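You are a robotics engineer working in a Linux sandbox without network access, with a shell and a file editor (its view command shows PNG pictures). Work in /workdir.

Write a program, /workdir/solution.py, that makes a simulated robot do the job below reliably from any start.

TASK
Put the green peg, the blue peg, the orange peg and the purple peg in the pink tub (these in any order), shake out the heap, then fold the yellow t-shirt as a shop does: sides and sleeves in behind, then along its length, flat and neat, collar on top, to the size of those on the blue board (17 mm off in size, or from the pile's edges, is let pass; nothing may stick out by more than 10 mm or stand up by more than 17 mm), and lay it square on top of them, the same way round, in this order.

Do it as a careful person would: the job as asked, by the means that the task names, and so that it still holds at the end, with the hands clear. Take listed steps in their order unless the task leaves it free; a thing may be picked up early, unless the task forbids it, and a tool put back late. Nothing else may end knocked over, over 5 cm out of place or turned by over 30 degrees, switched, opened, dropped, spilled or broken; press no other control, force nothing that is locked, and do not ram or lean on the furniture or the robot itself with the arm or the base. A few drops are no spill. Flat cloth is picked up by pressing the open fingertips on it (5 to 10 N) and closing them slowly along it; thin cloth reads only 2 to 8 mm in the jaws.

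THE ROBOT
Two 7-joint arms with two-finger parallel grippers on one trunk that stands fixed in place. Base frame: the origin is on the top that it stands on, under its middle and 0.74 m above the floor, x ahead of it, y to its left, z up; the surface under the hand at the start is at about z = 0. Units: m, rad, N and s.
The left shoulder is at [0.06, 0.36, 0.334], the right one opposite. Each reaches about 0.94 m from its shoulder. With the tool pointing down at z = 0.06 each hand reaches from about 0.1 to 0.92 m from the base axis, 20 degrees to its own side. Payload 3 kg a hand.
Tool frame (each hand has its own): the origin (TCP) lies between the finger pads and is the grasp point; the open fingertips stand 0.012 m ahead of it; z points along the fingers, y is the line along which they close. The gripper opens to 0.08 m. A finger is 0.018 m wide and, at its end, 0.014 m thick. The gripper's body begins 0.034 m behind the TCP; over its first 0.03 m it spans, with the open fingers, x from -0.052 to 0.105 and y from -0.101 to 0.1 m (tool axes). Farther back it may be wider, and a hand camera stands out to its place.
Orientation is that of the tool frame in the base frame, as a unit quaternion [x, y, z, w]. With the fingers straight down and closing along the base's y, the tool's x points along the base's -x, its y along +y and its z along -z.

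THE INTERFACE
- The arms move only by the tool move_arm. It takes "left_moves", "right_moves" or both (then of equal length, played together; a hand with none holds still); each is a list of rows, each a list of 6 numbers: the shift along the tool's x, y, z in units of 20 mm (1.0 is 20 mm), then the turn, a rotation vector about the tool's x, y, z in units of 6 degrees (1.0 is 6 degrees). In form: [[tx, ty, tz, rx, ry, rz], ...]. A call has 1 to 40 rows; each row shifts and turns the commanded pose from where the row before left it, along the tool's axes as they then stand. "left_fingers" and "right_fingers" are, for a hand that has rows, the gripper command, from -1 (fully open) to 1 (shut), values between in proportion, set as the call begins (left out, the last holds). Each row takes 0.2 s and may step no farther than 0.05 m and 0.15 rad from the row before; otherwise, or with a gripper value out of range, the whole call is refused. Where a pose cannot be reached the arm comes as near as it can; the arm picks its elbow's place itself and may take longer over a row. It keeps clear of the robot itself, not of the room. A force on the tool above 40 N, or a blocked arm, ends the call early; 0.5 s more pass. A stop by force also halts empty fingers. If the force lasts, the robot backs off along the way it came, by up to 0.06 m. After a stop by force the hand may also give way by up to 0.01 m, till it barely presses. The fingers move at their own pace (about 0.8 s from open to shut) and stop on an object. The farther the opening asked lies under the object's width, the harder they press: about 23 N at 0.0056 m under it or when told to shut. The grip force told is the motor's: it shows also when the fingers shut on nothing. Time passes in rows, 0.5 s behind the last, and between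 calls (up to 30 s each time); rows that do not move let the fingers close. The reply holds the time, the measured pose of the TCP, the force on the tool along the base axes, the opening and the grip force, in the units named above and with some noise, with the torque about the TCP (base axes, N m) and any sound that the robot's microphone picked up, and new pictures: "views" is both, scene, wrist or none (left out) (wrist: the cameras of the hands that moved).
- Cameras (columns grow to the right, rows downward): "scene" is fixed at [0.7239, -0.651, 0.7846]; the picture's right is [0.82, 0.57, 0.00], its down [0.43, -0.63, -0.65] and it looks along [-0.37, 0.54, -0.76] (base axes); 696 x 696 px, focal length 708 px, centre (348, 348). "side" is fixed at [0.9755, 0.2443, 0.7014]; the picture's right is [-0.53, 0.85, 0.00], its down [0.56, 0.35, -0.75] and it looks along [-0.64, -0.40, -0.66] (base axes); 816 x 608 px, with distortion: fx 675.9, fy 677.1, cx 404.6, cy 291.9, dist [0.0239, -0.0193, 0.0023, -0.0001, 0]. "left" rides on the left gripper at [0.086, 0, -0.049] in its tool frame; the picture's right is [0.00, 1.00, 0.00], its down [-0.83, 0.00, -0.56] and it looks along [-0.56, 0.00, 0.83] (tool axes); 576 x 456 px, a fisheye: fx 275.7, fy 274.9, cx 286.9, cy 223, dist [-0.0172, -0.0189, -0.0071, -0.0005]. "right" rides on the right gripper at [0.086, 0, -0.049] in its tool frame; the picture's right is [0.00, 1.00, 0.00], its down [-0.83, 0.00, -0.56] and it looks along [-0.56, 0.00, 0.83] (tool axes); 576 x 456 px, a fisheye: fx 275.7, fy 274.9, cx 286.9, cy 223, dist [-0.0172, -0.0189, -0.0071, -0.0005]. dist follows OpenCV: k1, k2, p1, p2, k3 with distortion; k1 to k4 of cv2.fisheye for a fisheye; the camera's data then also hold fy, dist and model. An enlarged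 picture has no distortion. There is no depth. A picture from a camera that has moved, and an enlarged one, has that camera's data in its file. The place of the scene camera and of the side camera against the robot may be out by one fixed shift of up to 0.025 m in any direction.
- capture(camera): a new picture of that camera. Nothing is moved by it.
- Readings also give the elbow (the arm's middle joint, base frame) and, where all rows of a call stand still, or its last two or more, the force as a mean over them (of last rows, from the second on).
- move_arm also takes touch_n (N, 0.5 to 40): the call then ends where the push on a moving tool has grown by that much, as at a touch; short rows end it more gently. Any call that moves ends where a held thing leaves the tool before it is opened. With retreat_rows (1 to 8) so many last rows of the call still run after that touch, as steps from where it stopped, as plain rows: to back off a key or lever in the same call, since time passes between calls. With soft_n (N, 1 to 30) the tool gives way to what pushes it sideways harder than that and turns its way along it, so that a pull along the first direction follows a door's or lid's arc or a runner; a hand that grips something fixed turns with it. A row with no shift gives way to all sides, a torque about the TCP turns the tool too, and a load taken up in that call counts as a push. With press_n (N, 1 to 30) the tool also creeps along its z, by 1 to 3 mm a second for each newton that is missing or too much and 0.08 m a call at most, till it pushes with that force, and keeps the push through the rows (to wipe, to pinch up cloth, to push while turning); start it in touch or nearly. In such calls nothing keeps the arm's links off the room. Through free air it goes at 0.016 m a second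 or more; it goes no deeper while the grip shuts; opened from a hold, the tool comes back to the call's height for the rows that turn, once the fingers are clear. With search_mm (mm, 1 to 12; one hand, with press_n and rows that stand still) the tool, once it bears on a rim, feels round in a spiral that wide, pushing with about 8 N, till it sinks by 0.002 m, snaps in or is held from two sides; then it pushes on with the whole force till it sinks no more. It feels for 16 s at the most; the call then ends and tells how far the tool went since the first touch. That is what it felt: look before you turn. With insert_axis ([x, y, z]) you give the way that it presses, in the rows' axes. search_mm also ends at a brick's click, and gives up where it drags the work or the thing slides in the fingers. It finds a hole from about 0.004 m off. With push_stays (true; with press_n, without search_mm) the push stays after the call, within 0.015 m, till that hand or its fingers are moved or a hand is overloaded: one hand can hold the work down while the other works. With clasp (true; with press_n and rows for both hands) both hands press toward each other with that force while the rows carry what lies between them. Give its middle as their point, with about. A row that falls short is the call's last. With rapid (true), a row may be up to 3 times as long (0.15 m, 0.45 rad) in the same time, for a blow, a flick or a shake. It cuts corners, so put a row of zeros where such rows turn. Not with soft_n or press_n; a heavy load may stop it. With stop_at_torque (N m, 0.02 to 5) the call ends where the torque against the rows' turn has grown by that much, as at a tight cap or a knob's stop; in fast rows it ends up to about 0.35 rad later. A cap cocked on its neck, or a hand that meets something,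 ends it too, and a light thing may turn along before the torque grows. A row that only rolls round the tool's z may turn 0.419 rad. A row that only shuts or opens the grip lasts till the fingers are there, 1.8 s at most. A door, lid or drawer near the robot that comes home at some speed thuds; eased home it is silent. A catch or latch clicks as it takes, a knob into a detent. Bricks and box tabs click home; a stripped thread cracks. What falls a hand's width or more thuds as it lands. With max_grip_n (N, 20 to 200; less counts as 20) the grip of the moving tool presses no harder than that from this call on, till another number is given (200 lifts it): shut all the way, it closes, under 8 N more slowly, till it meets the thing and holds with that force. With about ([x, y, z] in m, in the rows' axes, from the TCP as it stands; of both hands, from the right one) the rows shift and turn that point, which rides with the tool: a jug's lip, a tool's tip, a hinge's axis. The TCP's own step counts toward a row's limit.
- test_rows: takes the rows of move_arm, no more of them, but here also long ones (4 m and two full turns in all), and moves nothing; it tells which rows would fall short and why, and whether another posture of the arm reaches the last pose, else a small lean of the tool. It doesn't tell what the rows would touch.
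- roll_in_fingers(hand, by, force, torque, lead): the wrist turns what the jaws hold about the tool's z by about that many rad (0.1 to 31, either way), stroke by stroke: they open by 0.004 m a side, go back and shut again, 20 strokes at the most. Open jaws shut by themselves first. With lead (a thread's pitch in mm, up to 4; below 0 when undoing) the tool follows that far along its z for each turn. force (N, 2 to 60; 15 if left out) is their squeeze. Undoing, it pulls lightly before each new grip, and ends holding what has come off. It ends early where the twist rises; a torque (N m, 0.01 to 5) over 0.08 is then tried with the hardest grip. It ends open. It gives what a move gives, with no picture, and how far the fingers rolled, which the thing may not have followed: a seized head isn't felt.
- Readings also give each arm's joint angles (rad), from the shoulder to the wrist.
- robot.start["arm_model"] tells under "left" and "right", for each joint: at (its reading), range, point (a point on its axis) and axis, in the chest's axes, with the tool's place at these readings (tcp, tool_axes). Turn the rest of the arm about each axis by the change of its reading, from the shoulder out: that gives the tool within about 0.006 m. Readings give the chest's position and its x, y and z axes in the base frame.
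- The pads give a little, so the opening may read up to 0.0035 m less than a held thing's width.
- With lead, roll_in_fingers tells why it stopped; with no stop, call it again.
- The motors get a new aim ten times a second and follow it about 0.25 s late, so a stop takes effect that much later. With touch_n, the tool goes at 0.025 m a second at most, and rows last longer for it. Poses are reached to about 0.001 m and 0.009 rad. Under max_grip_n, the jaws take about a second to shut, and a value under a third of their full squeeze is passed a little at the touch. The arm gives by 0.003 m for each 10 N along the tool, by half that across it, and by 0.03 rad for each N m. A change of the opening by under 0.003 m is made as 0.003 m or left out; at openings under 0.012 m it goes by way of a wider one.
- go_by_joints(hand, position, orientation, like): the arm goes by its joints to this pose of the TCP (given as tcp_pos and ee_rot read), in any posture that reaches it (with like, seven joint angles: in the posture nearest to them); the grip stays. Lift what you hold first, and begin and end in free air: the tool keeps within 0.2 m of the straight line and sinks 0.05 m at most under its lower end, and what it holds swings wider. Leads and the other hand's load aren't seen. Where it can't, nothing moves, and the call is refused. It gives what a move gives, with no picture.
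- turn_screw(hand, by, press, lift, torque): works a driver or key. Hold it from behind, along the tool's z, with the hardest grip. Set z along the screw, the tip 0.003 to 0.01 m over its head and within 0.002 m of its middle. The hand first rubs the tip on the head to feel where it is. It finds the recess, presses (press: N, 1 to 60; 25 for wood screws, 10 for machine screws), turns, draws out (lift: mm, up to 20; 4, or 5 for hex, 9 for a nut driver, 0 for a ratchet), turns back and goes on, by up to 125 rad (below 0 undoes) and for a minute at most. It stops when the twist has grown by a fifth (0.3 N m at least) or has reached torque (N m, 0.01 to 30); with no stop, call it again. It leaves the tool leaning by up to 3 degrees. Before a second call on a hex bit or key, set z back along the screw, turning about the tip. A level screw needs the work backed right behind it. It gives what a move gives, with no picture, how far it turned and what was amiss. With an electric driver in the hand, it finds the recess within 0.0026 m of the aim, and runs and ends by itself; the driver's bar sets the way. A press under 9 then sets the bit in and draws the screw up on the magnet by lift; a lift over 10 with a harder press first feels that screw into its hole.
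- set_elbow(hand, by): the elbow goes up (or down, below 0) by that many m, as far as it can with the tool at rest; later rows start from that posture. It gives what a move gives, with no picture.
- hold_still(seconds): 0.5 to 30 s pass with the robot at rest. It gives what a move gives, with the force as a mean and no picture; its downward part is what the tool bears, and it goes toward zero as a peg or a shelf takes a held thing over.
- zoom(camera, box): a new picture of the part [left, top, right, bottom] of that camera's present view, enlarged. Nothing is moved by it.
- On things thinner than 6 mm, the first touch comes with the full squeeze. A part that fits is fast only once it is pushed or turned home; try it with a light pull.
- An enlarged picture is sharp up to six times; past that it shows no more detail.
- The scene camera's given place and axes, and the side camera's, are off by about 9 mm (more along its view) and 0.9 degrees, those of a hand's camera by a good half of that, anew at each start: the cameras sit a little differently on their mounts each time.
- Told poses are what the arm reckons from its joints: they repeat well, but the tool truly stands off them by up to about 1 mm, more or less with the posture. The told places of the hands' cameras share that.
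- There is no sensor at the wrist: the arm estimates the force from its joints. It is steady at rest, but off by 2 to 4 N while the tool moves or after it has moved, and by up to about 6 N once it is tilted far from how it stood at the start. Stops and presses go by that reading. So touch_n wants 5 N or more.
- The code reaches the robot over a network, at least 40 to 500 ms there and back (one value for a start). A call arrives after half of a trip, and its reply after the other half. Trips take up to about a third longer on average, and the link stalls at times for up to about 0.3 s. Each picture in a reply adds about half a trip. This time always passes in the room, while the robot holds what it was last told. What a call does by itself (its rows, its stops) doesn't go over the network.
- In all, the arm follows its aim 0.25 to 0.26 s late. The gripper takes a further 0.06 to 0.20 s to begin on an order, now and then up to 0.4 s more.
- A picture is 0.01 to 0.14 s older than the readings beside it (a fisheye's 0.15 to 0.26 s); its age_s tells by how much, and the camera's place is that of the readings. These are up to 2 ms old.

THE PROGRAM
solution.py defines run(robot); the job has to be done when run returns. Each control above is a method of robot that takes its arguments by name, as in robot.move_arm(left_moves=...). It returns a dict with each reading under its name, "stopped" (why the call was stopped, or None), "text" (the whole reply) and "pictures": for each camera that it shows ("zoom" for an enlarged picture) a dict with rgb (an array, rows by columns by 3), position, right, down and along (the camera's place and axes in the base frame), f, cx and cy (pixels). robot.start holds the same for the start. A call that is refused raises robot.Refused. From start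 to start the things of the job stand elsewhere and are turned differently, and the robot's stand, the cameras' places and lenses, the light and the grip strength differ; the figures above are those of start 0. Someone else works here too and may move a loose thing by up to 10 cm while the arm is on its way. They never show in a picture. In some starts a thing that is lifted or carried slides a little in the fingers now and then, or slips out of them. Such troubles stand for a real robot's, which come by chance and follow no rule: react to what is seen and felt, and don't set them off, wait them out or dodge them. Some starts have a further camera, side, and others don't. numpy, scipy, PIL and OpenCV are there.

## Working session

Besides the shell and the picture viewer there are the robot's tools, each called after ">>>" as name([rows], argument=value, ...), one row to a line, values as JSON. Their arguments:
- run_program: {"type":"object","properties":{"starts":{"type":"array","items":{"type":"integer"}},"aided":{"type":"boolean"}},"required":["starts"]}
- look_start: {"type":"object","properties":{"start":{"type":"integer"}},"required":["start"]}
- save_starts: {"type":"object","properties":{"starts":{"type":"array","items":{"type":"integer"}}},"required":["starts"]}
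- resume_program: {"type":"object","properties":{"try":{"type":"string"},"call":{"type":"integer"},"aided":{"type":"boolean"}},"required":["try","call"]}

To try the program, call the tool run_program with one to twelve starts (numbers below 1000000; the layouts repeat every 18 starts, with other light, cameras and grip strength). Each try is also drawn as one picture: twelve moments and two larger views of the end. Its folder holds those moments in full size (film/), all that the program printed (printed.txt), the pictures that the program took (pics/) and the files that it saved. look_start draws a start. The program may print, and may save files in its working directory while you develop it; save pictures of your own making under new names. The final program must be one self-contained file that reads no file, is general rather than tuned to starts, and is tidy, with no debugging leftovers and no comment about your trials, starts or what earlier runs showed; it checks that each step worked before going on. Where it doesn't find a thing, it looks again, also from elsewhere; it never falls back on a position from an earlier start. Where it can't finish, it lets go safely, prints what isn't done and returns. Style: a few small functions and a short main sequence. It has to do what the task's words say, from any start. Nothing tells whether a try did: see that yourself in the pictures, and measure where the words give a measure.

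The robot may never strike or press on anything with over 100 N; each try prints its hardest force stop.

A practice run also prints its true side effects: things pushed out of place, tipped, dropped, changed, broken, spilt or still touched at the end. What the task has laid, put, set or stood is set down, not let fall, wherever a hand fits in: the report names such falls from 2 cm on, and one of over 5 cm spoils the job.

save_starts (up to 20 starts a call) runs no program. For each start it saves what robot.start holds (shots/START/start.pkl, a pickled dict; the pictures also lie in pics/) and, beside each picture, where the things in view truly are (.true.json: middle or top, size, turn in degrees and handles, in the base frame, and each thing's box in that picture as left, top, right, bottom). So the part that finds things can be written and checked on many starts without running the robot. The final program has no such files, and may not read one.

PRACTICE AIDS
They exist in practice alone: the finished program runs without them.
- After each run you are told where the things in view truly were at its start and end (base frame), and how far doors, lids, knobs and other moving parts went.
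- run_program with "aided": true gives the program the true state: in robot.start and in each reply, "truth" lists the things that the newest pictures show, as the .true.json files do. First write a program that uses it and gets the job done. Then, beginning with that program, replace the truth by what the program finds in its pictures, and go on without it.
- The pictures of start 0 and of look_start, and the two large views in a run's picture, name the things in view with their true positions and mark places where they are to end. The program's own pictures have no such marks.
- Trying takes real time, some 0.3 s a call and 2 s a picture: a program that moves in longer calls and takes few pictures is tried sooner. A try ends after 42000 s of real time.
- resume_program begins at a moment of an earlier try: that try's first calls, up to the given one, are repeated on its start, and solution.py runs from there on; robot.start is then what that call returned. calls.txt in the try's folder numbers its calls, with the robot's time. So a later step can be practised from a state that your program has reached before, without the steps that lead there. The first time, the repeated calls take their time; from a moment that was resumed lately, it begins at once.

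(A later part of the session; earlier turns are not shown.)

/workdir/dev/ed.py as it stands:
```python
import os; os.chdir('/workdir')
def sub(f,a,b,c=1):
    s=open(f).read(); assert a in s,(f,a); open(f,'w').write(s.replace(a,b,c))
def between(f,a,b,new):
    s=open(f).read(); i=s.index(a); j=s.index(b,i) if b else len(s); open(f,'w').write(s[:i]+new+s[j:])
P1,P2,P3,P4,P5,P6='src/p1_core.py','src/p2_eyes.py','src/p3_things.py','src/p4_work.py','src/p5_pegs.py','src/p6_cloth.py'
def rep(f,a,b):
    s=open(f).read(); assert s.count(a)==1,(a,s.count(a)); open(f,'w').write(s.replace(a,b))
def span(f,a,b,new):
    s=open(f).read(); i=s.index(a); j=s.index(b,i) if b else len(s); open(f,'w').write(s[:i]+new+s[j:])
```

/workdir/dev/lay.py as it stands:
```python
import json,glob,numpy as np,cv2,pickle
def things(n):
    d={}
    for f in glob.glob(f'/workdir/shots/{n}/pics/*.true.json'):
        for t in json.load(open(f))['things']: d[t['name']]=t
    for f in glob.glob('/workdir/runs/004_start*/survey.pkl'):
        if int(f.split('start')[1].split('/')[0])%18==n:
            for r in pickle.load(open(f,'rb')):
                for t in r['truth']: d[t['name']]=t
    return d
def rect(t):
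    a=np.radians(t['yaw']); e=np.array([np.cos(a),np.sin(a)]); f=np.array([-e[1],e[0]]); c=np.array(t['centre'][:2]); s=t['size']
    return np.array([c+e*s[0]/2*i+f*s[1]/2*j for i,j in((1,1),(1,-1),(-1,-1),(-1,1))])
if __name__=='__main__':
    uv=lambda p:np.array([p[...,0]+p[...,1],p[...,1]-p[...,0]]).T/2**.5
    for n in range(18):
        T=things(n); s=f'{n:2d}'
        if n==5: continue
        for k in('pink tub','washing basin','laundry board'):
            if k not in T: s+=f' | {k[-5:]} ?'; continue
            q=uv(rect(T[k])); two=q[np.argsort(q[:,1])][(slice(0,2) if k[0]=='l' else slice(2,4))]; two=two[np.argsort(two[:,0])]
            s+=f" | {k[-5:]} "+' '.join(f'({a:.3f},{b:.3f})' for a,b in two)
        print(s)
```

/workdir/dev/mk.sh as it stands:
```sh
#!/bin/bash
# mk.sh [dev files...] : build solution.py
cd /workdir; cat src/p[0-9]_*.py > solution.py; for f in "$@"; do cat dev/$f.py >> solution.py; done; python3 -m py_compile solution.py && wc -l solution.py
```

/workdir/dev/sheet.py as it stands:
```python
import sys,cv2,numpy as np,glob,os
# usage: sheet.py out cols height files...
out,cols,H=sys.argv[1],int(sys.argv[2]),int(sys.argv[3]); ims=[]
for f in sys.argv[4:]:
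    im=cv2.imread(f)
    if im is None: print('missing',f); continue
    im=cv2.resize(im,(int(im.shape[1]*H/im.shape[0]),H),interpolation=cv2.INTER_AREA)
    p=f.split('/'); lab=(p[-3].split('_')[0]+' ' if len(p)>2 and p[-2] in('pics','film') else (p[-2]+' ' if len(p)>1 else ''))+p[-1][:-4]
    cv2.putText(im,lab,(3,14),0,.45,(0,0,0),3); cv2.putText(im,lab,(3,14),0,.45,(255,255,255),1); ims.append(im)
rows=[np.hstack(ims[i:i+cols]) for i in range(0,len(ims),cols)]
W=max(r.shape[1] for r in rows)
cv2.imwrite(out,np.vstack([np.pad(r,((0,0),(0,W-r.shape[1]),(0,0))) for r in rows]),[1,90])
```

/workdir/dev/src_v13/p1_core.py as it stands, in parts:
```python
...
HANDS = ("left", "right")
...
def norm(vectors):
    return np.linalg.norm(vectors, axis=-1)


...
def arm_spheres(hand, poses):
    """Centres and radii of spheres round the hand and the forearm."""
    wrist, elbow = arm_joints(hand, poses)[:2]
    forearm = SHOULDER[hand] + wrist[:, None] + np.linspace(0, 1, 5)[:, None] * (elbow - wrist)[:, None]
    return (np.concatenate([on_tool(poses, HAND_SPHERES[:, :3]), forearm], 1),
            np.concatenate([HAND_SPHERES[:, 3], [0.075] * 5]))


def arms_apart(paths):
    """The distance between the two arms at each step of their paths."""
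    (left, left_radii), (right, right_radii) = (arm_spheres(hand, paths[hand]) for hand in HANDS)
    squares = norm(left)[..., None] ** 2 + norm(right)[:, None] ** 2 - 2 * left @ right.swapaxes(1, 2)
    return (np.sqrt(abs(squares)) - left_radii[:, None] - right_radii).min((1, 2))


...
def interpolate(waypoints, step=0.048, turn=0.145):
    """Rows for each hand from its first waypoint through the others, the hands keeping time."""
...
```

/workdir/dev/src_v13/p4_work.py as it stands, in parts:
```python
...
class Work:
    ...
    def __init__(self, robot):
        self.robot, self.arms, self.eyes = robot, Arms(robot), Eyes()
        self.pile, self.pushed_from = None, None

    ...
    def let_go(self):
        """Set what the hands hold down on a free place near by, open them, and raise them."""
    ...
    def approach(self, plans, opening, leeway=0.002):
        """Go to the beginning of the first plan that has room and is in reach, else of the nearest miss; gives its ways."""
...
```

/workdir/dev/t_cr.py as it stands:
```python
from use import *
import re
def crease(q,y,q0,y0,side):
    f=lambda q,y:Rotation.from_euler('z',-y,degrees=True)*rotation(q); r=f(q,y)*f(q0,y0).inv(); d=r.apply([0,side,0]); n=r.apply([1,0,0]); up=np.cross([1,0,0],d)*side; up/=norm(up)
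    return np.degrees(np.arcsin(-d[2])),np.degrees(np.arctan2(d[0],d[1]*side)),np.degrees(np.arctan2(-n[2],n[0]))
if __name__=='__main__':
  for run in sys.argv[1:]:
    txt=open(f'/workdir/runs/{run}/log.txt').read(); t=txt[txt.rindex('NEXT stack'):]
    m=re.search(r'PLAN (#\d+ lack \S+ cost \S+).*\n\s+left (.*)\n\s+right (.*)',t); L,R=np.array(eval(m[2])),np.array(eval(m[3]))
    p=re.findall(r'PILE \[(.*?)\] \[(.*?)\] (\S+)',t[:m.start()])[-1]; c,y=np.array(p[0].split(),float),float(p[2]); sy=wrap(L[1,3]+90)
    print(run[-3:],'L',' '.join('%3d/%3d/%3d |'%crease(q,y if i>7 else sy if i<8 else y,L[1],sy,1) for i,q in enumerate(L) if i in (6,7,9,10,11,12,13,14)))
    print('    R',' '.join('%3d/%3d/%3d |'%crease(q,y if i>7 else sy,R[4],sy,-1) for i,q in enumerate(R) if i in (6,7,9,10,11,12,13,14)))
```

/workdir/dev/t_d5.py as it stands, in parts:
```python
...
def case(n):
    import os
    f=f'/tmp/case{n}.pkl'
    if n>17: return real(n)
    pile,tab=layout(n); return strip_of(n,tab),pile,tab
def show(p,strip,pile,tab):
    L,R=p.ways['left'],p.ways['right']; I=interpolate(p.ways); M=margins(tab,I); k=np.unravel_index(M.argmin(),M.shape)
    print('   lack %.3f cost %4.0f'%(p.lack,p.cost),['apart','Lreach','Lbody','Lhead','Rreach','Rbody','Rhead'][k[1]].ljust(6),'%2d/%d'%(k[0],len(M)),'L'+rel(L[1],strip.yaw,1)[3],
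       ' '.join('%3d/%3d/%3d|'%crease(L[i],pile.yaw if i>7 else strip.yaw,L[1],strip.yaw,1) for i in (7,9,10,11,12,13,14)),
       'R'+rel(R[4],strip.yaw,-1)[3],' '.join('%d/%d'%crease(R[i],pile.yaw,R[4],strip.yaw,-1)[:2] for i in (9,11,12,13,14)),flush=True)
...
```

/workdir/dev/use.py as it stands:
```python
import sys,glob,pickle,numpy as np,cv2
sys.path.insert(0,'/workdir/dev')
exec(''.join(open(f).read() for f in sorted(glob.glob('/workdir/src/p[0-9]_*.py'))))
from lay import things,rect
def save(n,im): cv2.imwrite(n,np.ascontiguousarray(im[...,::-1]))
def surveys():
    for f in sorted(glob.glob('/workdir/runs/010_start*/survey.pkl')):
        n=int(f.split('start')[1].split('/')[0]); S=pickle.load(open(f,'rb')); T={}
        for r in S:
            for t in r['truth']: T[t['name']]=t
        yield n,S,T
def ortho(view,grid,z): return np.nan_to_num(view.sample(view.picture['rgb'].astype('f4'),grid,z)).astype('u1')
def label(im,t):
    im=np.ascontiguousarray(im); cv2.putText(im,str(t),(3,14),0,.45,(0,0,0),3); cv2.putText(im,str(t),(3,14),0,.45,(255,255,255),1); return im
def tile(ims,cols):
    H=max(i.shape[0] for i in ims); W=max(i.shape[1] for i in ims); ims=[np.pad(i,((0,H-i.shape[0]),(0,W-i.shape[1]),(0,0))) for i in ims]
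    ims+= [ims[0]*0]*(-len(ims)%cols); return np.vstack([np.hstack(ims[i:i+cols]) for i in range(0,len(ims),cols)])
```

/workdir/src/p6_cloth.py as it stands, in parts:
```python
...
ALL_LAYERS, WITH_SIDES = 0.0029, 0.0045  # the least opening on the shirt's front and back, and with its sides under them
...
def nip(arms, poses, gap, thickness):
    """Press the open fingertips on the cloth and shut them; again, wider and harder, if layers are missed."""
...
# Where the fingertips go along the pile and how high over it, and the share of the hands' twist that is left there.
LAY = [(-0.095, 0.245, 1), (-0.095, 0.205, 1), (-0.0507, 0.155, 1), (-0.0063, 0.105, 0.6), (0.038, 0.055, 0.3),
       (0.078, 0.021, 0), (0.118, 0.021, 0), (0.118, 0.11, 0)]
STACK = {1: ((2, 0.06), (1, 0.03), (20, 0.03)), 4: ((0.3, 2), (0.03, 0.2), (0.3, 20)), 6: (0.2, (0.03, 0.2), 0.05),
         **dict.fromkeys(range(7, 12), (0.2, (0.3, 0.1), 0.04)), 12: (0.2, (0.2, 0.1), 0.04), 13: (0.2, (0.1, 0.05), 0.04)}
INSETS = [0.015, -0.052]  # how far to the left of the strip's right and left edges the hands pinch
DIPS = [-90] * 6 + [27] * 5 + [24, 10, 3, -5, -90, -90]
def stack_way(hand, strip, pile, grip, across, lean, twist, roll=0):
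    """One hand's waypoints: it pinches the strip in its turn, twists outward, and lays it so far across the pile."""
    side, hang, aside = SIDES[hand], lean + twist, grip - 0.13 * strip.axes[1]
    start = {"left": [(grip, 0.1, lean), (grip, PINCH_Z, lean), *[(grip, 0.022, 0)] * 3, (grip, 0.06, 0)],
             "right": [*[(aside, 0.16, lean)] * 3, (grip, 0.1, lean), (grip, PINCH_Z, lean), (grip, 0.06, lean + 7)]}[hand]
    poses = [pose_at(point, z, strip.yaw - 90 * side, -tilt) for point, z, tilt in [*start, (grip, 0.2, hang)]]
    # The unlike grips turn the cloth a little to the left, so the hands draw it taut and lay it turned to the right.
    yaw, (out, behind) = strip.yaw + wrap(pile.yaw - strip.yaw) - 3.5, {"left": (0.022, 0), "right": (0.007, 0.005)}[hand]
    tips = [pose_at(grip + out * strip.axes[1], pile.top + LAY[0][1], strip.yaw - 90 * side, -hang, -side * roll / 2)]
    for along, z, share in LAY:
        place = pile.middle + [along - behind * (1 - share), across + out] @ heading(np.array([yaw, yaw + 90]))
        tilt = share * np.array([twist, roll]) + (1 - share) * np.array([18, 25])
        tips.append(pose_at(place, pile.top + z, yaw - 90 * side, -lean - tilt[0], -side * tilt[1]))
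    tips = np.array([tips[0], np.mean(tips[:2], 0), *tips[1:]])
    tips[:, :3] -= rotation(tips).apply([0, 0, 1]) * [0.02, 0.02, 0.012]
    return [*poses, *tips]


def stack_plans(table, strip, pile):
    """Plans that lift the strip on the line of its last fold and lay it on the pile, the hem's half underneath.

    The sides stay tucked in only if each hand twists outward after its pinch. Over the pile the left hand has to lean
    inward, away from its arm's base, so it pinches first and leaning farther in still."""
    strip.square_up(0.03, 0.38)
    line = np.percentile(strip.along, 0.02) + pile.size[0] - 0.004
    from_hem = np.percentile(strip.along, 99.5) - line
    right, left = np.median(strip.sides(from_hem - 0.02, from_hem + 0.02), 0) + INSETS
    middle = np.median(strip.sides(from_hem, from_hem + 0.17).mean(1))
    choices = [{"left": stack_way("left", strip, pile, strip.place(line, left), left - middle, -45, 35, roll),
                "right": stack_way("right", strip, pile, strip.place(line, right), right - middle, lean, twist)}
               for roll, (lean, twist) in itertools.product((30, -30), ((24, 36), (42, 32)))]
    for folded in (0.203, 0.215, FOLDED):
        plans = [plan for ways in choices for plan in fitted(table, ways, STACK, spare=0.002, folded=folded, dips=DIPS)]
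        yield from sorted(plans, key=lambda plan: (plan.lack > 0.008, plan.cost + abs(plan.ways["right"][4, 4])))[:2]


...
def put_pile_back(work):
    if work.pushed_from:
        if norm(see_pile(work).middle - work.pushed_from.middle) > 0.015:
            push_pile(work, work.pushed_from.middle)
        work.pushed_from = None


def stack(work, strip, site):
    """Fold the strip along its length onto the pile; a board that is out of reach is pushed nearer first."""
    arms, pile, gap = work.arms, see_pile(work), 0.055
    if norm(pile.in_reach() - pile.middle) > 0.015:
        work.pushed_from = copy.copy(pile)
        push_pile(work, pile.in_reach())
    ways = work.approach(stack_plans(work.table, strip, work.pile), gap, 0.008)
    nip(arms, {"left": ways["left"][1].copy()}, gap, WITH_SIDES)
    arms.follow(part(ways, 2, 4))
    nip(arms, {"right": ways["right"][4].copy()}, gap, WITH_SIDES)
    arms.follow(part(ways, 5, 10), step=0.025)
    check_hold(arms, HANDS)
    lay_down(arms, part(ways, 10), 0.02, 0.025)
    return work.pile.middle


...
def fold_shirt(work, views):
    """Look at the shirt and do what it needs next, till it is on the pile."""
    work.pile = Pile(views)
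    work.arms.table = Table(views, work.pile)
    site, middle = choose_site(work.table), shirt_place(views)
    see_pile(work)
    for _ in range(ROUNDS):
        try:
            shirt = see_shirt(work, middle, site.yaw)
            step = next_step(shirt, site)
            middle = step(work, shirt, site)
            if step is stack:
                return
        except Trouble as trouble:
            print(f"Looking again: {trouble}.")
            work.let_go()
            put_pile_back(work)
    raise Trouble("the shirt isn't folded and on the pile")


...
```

```bash
cd /workdir/dev; export OMP_NUM_THREADS=1; python3 sheet.py v/a.jpg 3 520 ../runs/034_start353/pics/138_scene.png ../runs/034_start353/pics/155_scene.png ../runs/034_start353/film/09*.png; python3 - <<'E'
from use import *
for name,L,R in (('353 contact',[0.3775,-0.0405,0.0215,-41,-17,0],[0.4627,-0.1085,0.0267,138,-17,-1]),('353 aim',[0.3775,-0.0405,0.0215,-41,-17,0],[0.457,-0.108,0.016,139,-22,0]),('353 ok',[0.4004,-0.0327,0.0222,-43,-21,0],[0.4651,-0.0899,0.0184,137,-23,0]),('371',[0.3817,-0.0417,0.0201,-42,-20,0],[0.4474,-0.0994,0.0191,138,-24,0]),('335',[0.3761,-0.032,0.0206,-40,-14,0],[0.4591,-0.0989,0.016,141,-24,0]),('348',[0.3536,-0.0073,0.0208,-40,-15,0],[0.4339,-0.0755,0.0192,139,-24,0])):
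    P={'left':np.array([L],float),'right':np.array([R],float)}; (l,lr),(r,rr)=(arm_spheres(h,P[h]) for h in HANDS); D=norm(l[0][:,None]-r[0])-lr[:,None]-rr; k=np.unravel_index(D.argmin(),D.shape); print(name,D.min().round(3),k,l[0][k[0]].round(3),r[0][k[1]].round(3),'Lwrist',l[0][12].round(3))
E
```

```text
353 contact -0.006 (np.int64(11), np.int64(11)) [ 0.391 -0.052  0.163] [ 0.448 -0.099  0.168] Lwrist [0.291 0.073 0.195]
353 aim 0.002 (np.int64(11), np.int64(11)) [ 0.391 -0.052  0.163] [ 0.453 -0.105  0.158] Lwrist [0.291 0.073 0.195]
353 ok -0.004 (np.int64(11), np.int64(11)) [ 0.406 -0.038  0.164] [ 0.463 -0.088  0.161] Lwrist [0.276 0.061 0.184]
371 -0.003 (np.int64(11), np.int64(11)) [ 0.389 -0.048  0.162] [ 0.447 -0.099  0.161] Lwrist [0.271 0.065 0.185]
335 0.002 (np.int64(11), np.int64(11)) [ 0.395 -0.048  0.161] [ 0.459 -0.099  0.158] Lwrist [0.295 0.074 0.201]
348 0.003 (np.int64(11), np.int64(11)) [ 0.371 -0.022  0.161] [ 0.434 -0.075  0.162] Lwrist [0.267 0.099 0.199]
```

View /workdir/dev/v/a.jpg

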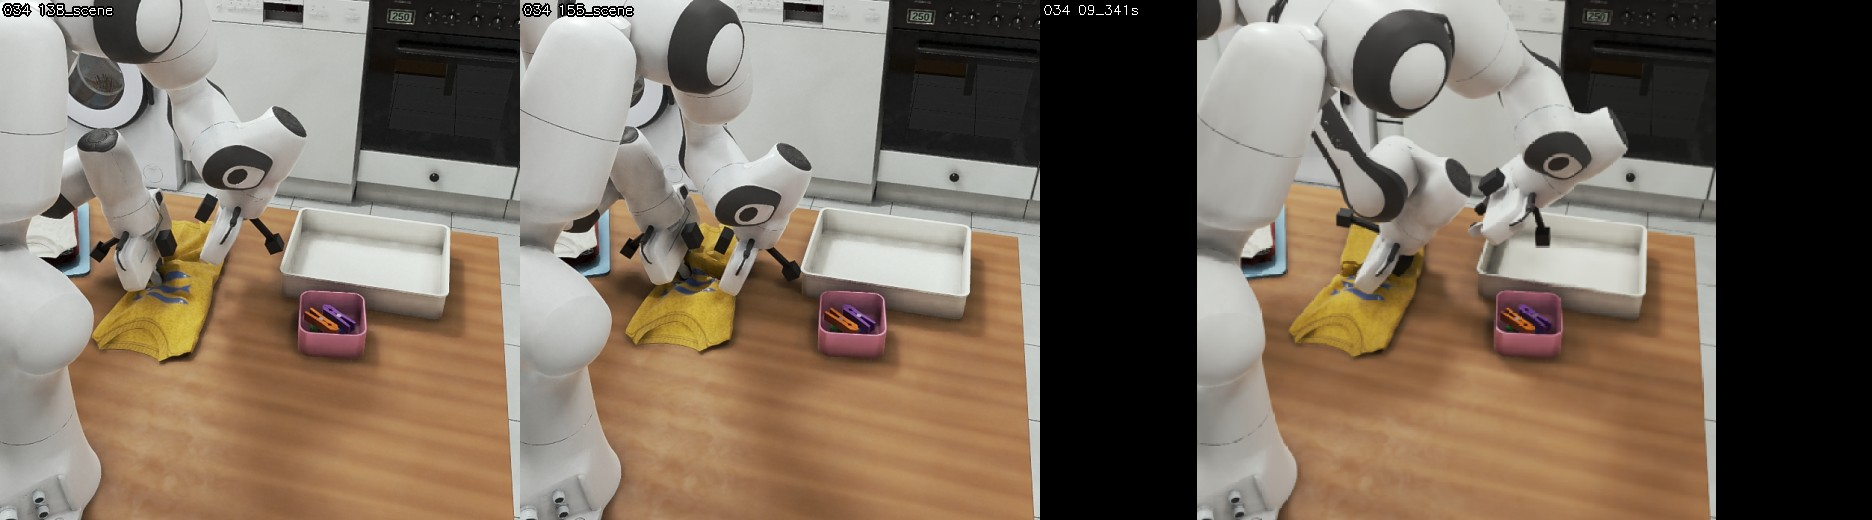

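```bash
cd /workdir; cp -r src dev/src_v14; PYTHONPATH=dev:$PYTHONPATH python3 - <<'E'
from ed import *
rep(P6,'INSETS = [0.015, -0.052]','INSETS = [0.029, -0.052]')
rep(P6,'grip - 0.13 * strip.axes[1]','grip - 0.23 * strip.axes[1]')
rep(P6,'*[(grip, 0.022, 0)] * 3, (grip, 0.06, 0)]','*[(grip, 0.022, 10)] * 3, (grip, 0.06, 10)]')
rep(P6,'''    nip(arms, {"left": ways["left"][1].copy()}, gap, WITH_SIDES)
''','''    nip(arms, {"left": ways["left"][1].copy()}, gap, WITH_SIDES)
    ways["left"][3] = ways["left"][4]
''')
rep(P6,'+ pile.size[0] - 0.004','+ pile.size[0] - 0.002')
rep(P6,'(0.038, 0.055, 0.3),\n       (0.078, 0.021, 0), (0.118, 0.021, 0), (0.118, 0.11, 0)]','(0.037, 0.055, 0.3),\n       (0.076, 0.021, 0), (0.116, 0.021, 0), (0.116, 0.11, 0)]')
rep(P6,'''    ways = work.approach(stack_plans(work.table, strip, work.pile), gap, 0.008)
''','''    plans = itertools.islice(stack_plans(work.table, strip, work.pile), work.shortfalls % 4, None)
    ways = work.approach(plans, gap, 0.008)
''')
rep(P6,'''            middle = step(work, shirt, site)
''','''            middle, work.shortfalls = step(work, shirt, site), 0
''')
rep(P6,'''            print(f"Looking again: {trouble}.")
            work.let_go()
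            put_pile_back(work)
''','''            print(f"Looking again: {trouble}.")
            work.shortfalls += isinstance(trouble, OutOfReach)
            work.let_go()
            put_pile_back(work)
''')
rep(P4,'self.pile, self.pushed_from = None, None','self.pile, self.pushed_from, self.shortfalls = None, None, 0')
E
cd dev; export OMP_NUM_THREADS=1; cat > t_d6.py <<'E'
from t_d5 import *
for n in [int(a) for a in sys.argv[1:] if a.isdigit()]:
    strip,pile,tab=case(n); P=[]
    for p in stack_plans(tab,strip,pile):
        P.append(p)
        if p.lack<0.008: break
    L,R=p.ways['left'],p.ways['right']; ap=lambda i,j:arms_apart({'left':L[i][None],'right':R[j][None]})[0]
    print(n,'#%d'%len(P),'apart L1/R0 %.3f L4/R3 %.3f L4/R4 %.3f'%(ap(1,0),ap(4,3),ap(4,4)),'leans',L[1:7,4].round(),R[:6,4].round(),'minapart %.3f'%arms_apart(interpolate(p.ways)).min()); show(p,strip,pile,tab)
E
(python3 t_d6.py 366 368 363 369 371 325 > /tmp/a.txt & python3 t_d6.py 338 341 317 319 322 311 > /tmp/b.txt; wait); cat /tmp/a.txt /tmp/b.txt
```

```text
366 #1 apart L1/R0 0.055 L4/R3 0.021 L4/R4 0.013 leans [ 44. -21. -25. -28. -18.   6.] [-24. -25. -25. -25. -24. -35.] minapart 0.013
   lack 0.000 cost    7 Lreach 35/46 Lo  32/-12/ 14|  26/-17/ 29|  25/-16/ 30|  24/-19/ 32|  23/-16/ 26|  24/-18/ 26|  22/-25/ 28| Ro 36/-3 36/-3 30/0 29/2 29/0
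368 #1 apart L1/R0 0.055 L4/R3 0.021 L4/R4 0.013 leans [ 44. -22. -26. -28. -24.   6.] [-24. -24. -24. -24. -23. -29.] minapart 0.013
   lack 0.000 cost   10 Lreach 34/45 Lo  32/-12/ 14|  28/-17/ 27|  25/-12/ 27|  21/-12/ 32|  21/-15/ 27|  23/-17/ 26|  25/-21/ 26| Ro 37/-2 37/-2 35/0 32/3 30/3
363 #1 apart L1/R0 0.057 L4/R3 0.021 L4/R4 0.013 leans [ 44. -21. -25. -28. -23.   7.] [-24. -24. -24. -24. -24. -29.] minapart 0.013
   lack 0.000 cost   15 Lreach 35/46 Lo  32/-12/ 14|  28/-15/ 25|  25/ -7/ 25|  21/ -7/ 32|  17/-17/ 32|  21/-15/ 24|  23/-19/ 26| Ro 36/-2 37/-4 38/-4 35/0 31/3
369 #1 apart L1/R0 0.057 L4/R3 0.021 L4/R4 0.013 leans [ 44. -21. -25. -28. -23.   7.] [-24. -24. -24. -24. -23. -29.] minapart 0.013
   lack 0.000 cost   24 Lreach 38/48 Lo  32/-12/ 15|  24/ -6/ 41|  24/ -6/ 42|  23/-23/ 41|  22/-17/ 27|  23/-17/ 27|  23/-20/ 28| Ro 35/-2 36/-3 31/0 30/2 30/3
371 #1 apart L1/R0 0.075 L4/R3 0.024 L4/R4 0.013 leans [ 44. -19. -23. -26. -16.  10.] [-41. -34. -30. -28. -24. -41.] minapart -0.015
   lack 0.002 cost   36 Lreach 45/62 Lo  32/ 12/-14|  27/ 26/-29|  27/ 26/-30|  26/ 27/-31|  19/ 16/-17|  12/ 15/-18|  -9/-46/ 42| Ro 50/-3 50/-3 46/1 54/-2 38/-16
325 #1 apart L1/R0 0.063 L4/R3 0.023 L4/R4 0.013 leans [ 44. -15. -21. -25. -15.   8.] [-24. -24. -26. -26. -24. -35.] minapart -0.021
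   lack 0.004 cost   60 Lreach 48/62 Lo  32/ 12/-14|  28/ 24/-27|  28/ 24/-27|  27/ 26/-29|   6/ 44/-35|   4/-16/ 11|   5/-27/ 31| Ro 36/-3 36/-3 44/9 54/-7 36/-17
338 #1 apart L1/R0 0.064 L4/R3 0.020 L4/R4 0.013 leans [ 44. -19. -22. -25. -20.   9.] [-24. -23. -24. -24. -24. -29.] minapart 0.012
   lack 0.000 cost   43 Lreach 39/52 Lo  32/-12/ 14|  29/-13/ 23|  25/  3/ 13|  18/ 10/ 22|   7/-11/ 30|  11/-17/ 28|  17/-18/ 22| Ro 36/-6 48/-19 45/-14 52/-1 38/-2
341 #1 apart L1/R0 0.064 L4/R3 0.021 L4/R4 0.013 leans [ 44. -19. -22. -25. -20.   9.] [-24. -24. -24. -24. -24. -31.] minapart 0.013
   lack 0.000 cost   28 Lreach 40/50 Lo  32/-12/ 14|  24/ -4/ 43|  24/ -5/ 44|  22/-23/ 42|  21/-18/ 28|  22/-17/ 26|  22/-21/ 27| Ro 35/-2 36/-3 29/1 28/3 26/2
317 #1 apart L1/R0 0.074 L4/R3 0.024 L4/R4 0.013 leans [ 44. -19. -22. -27. -15.  10.] [-41. -36. -32. -29. -24. -42.] minapart -0.017
   lack 0.002 cost   39 Lreach 42/60 Lo  32/ 12/-14|  27/ 26/-29|  27/ 26/-29|  27/ 27/-31|  18/ 16/-17|  12/ 15/-18|  -9/-46/ 41| Ro 50/-3 50/-3 46/1 54/-1 38/-19
319 #1 apart L1/R0 0.063 L4/R3 0.021 L4/R4 0.013 leans [ 44. -18. -22. -25. -16.   9.] [-24. -25. -25. -25. -24. -34.] minapart -0.010
   lack 0.000 cost   28 Lreach 45/58 Lo  32/ 12/-14|  27/ 26/-29|  27/ 26/-29|  27/ 27/-30|   7/ 43/-43|   7/-15/ 13|  10/-26/ 30| Ro 36/-3 37/-3 48/10 54/-7 35/-12
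322 #1 apart L1/R0 0.059 L4/R3 0.021 L4/R4 0.013 leans [ 44. -20. -24. -27. -22.   7.] [-24. -24. -24. -24. -24. -29.] minapart 0.012
   lack 0.000 cost   26 Lreach 35/50 Lo  32/-11/ 14|  29/-16/ 23|  28/ -5/ 14|  22/  6/  8|   7/-11/ 25|  13/-22/ 38|  22/-18/ 34| Ro 36/-6 44/-14 47/-16 48/-4 36/5
311 #1 apart L1/R0 0.065 L4/R3 0.021 L4/R4 0.013 leans [ 44. -19. -22. -24. -20.   9.] [-24. -24. -24. -24. -24. -29.] minapart 0.013
   lack 0.000 cost    4 Lhead   1/46 Lo  32/-12/ 14|  27/-19/ 29|  27/-19/ 29|  27/-19/ 29|  22/-17/ 27|  21/-17/ 26|  23/-23/ 29| Ro 36/-3 36/-3 30/0 29/3 27/6
```

```bash
cd /workdir/dev; export OMP_NUM_THREADS=1; (python3 t_d6.py INSETS=[0.018,-0.066] 371 325 319 > /tmp/a.txt & python3 dry.py 3 11 > /tmp/b.txt 2>&1; wait); grep lack /tmp/a.txt; tail -25 /tmp/b.txt | cut -c1-200
```

```text
   lack 0.001 cost   39 Lreach 40/53 Lo  32/-12/ 14|  29/-14/ 23|  30/ -5/ 14|  23/  4/  5|   9/ -5/ 16|   9/-14/ 25|  13/-17/ 25| Ro 41/-5 53/-15 59/-18 58/-13 44/-21
   lack 0.000 cost   29 Lreach 47/60 Lo  32/ 12/-14|  27/ 26/-29|  27/ 26/-29|  26/ 28/-32|   6/ 44/-47|   8/-16/ 13|  10/-28/ 33| Ro 36/-3 37/-2 50/12 54/-7 37/-11
   lack 0.000 cost   28 Lreach 36/48 Lo  32/-12/ 14|  28/-16/ 26|  27/ -5/ 17|  21/  5/ 14|   9/-11/ 25|  12/-21/ 34|  18/-23/ 30| Ro 36/-3 46/-10 49/-13 46/-3 32/-4
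3 
   fold_shirt #1 lack 0.001 cost 32 t 3.0 {'l': [(-45, 44, 0), (-45, -29, 0), (-45, 10, -15)], 'r': [(135, -20, 0), (135, -11, 0), (135, -60, 0)]}
   !! 55 ['fold_shirt', 'stack', 'follow'] left (np.float64(-0.009), 'reach', 29, [0.06, 0.17, 0.31, -67.12, 10.28, -28.45])
   !! 56 ['stack', 'lay_down', 'follow'] left (np.float64(-0.015), 'reach', 10, [0.18, 0.22, 0.12, -65.22, 19.85, -26.48])
   calls 61 time 196
11 
   fold_shirt #1 lack 0.002 cost 36 t 7.3 {'l': [(-40, 44, 0), (-40, -20, 0), (-40, 10, 15)], 'r': [(140, -24, 0), (140, -24, 0), (140, -60, 0)]}
   !! 56 ['stack', 'lay_down', 'follow'] left (np.float64(-0.016), 'reach', 10, [0.18, 0.26, 0.13, -26.03, 32.69, 12.78])
   !! 57 ['stack', 'lay_down', 'follow'] left (np.float64(-0.015), 'reach', 9, [0.22, 0.35, 0.17, -16.49, 23.45, -35.52])
   !! 58 ['ready', 'go', 'travel'] left (np.float64(-0.015), 'reach', 0, [0.22, 0.35, 0.17, -16.49, 23.45, -35.52])
   calls 61 time 200
```

```bash
cd /workdir; bash dev/mk.sh log; cp -r src dev/src_v15
```

```text
1427 solution.py
```

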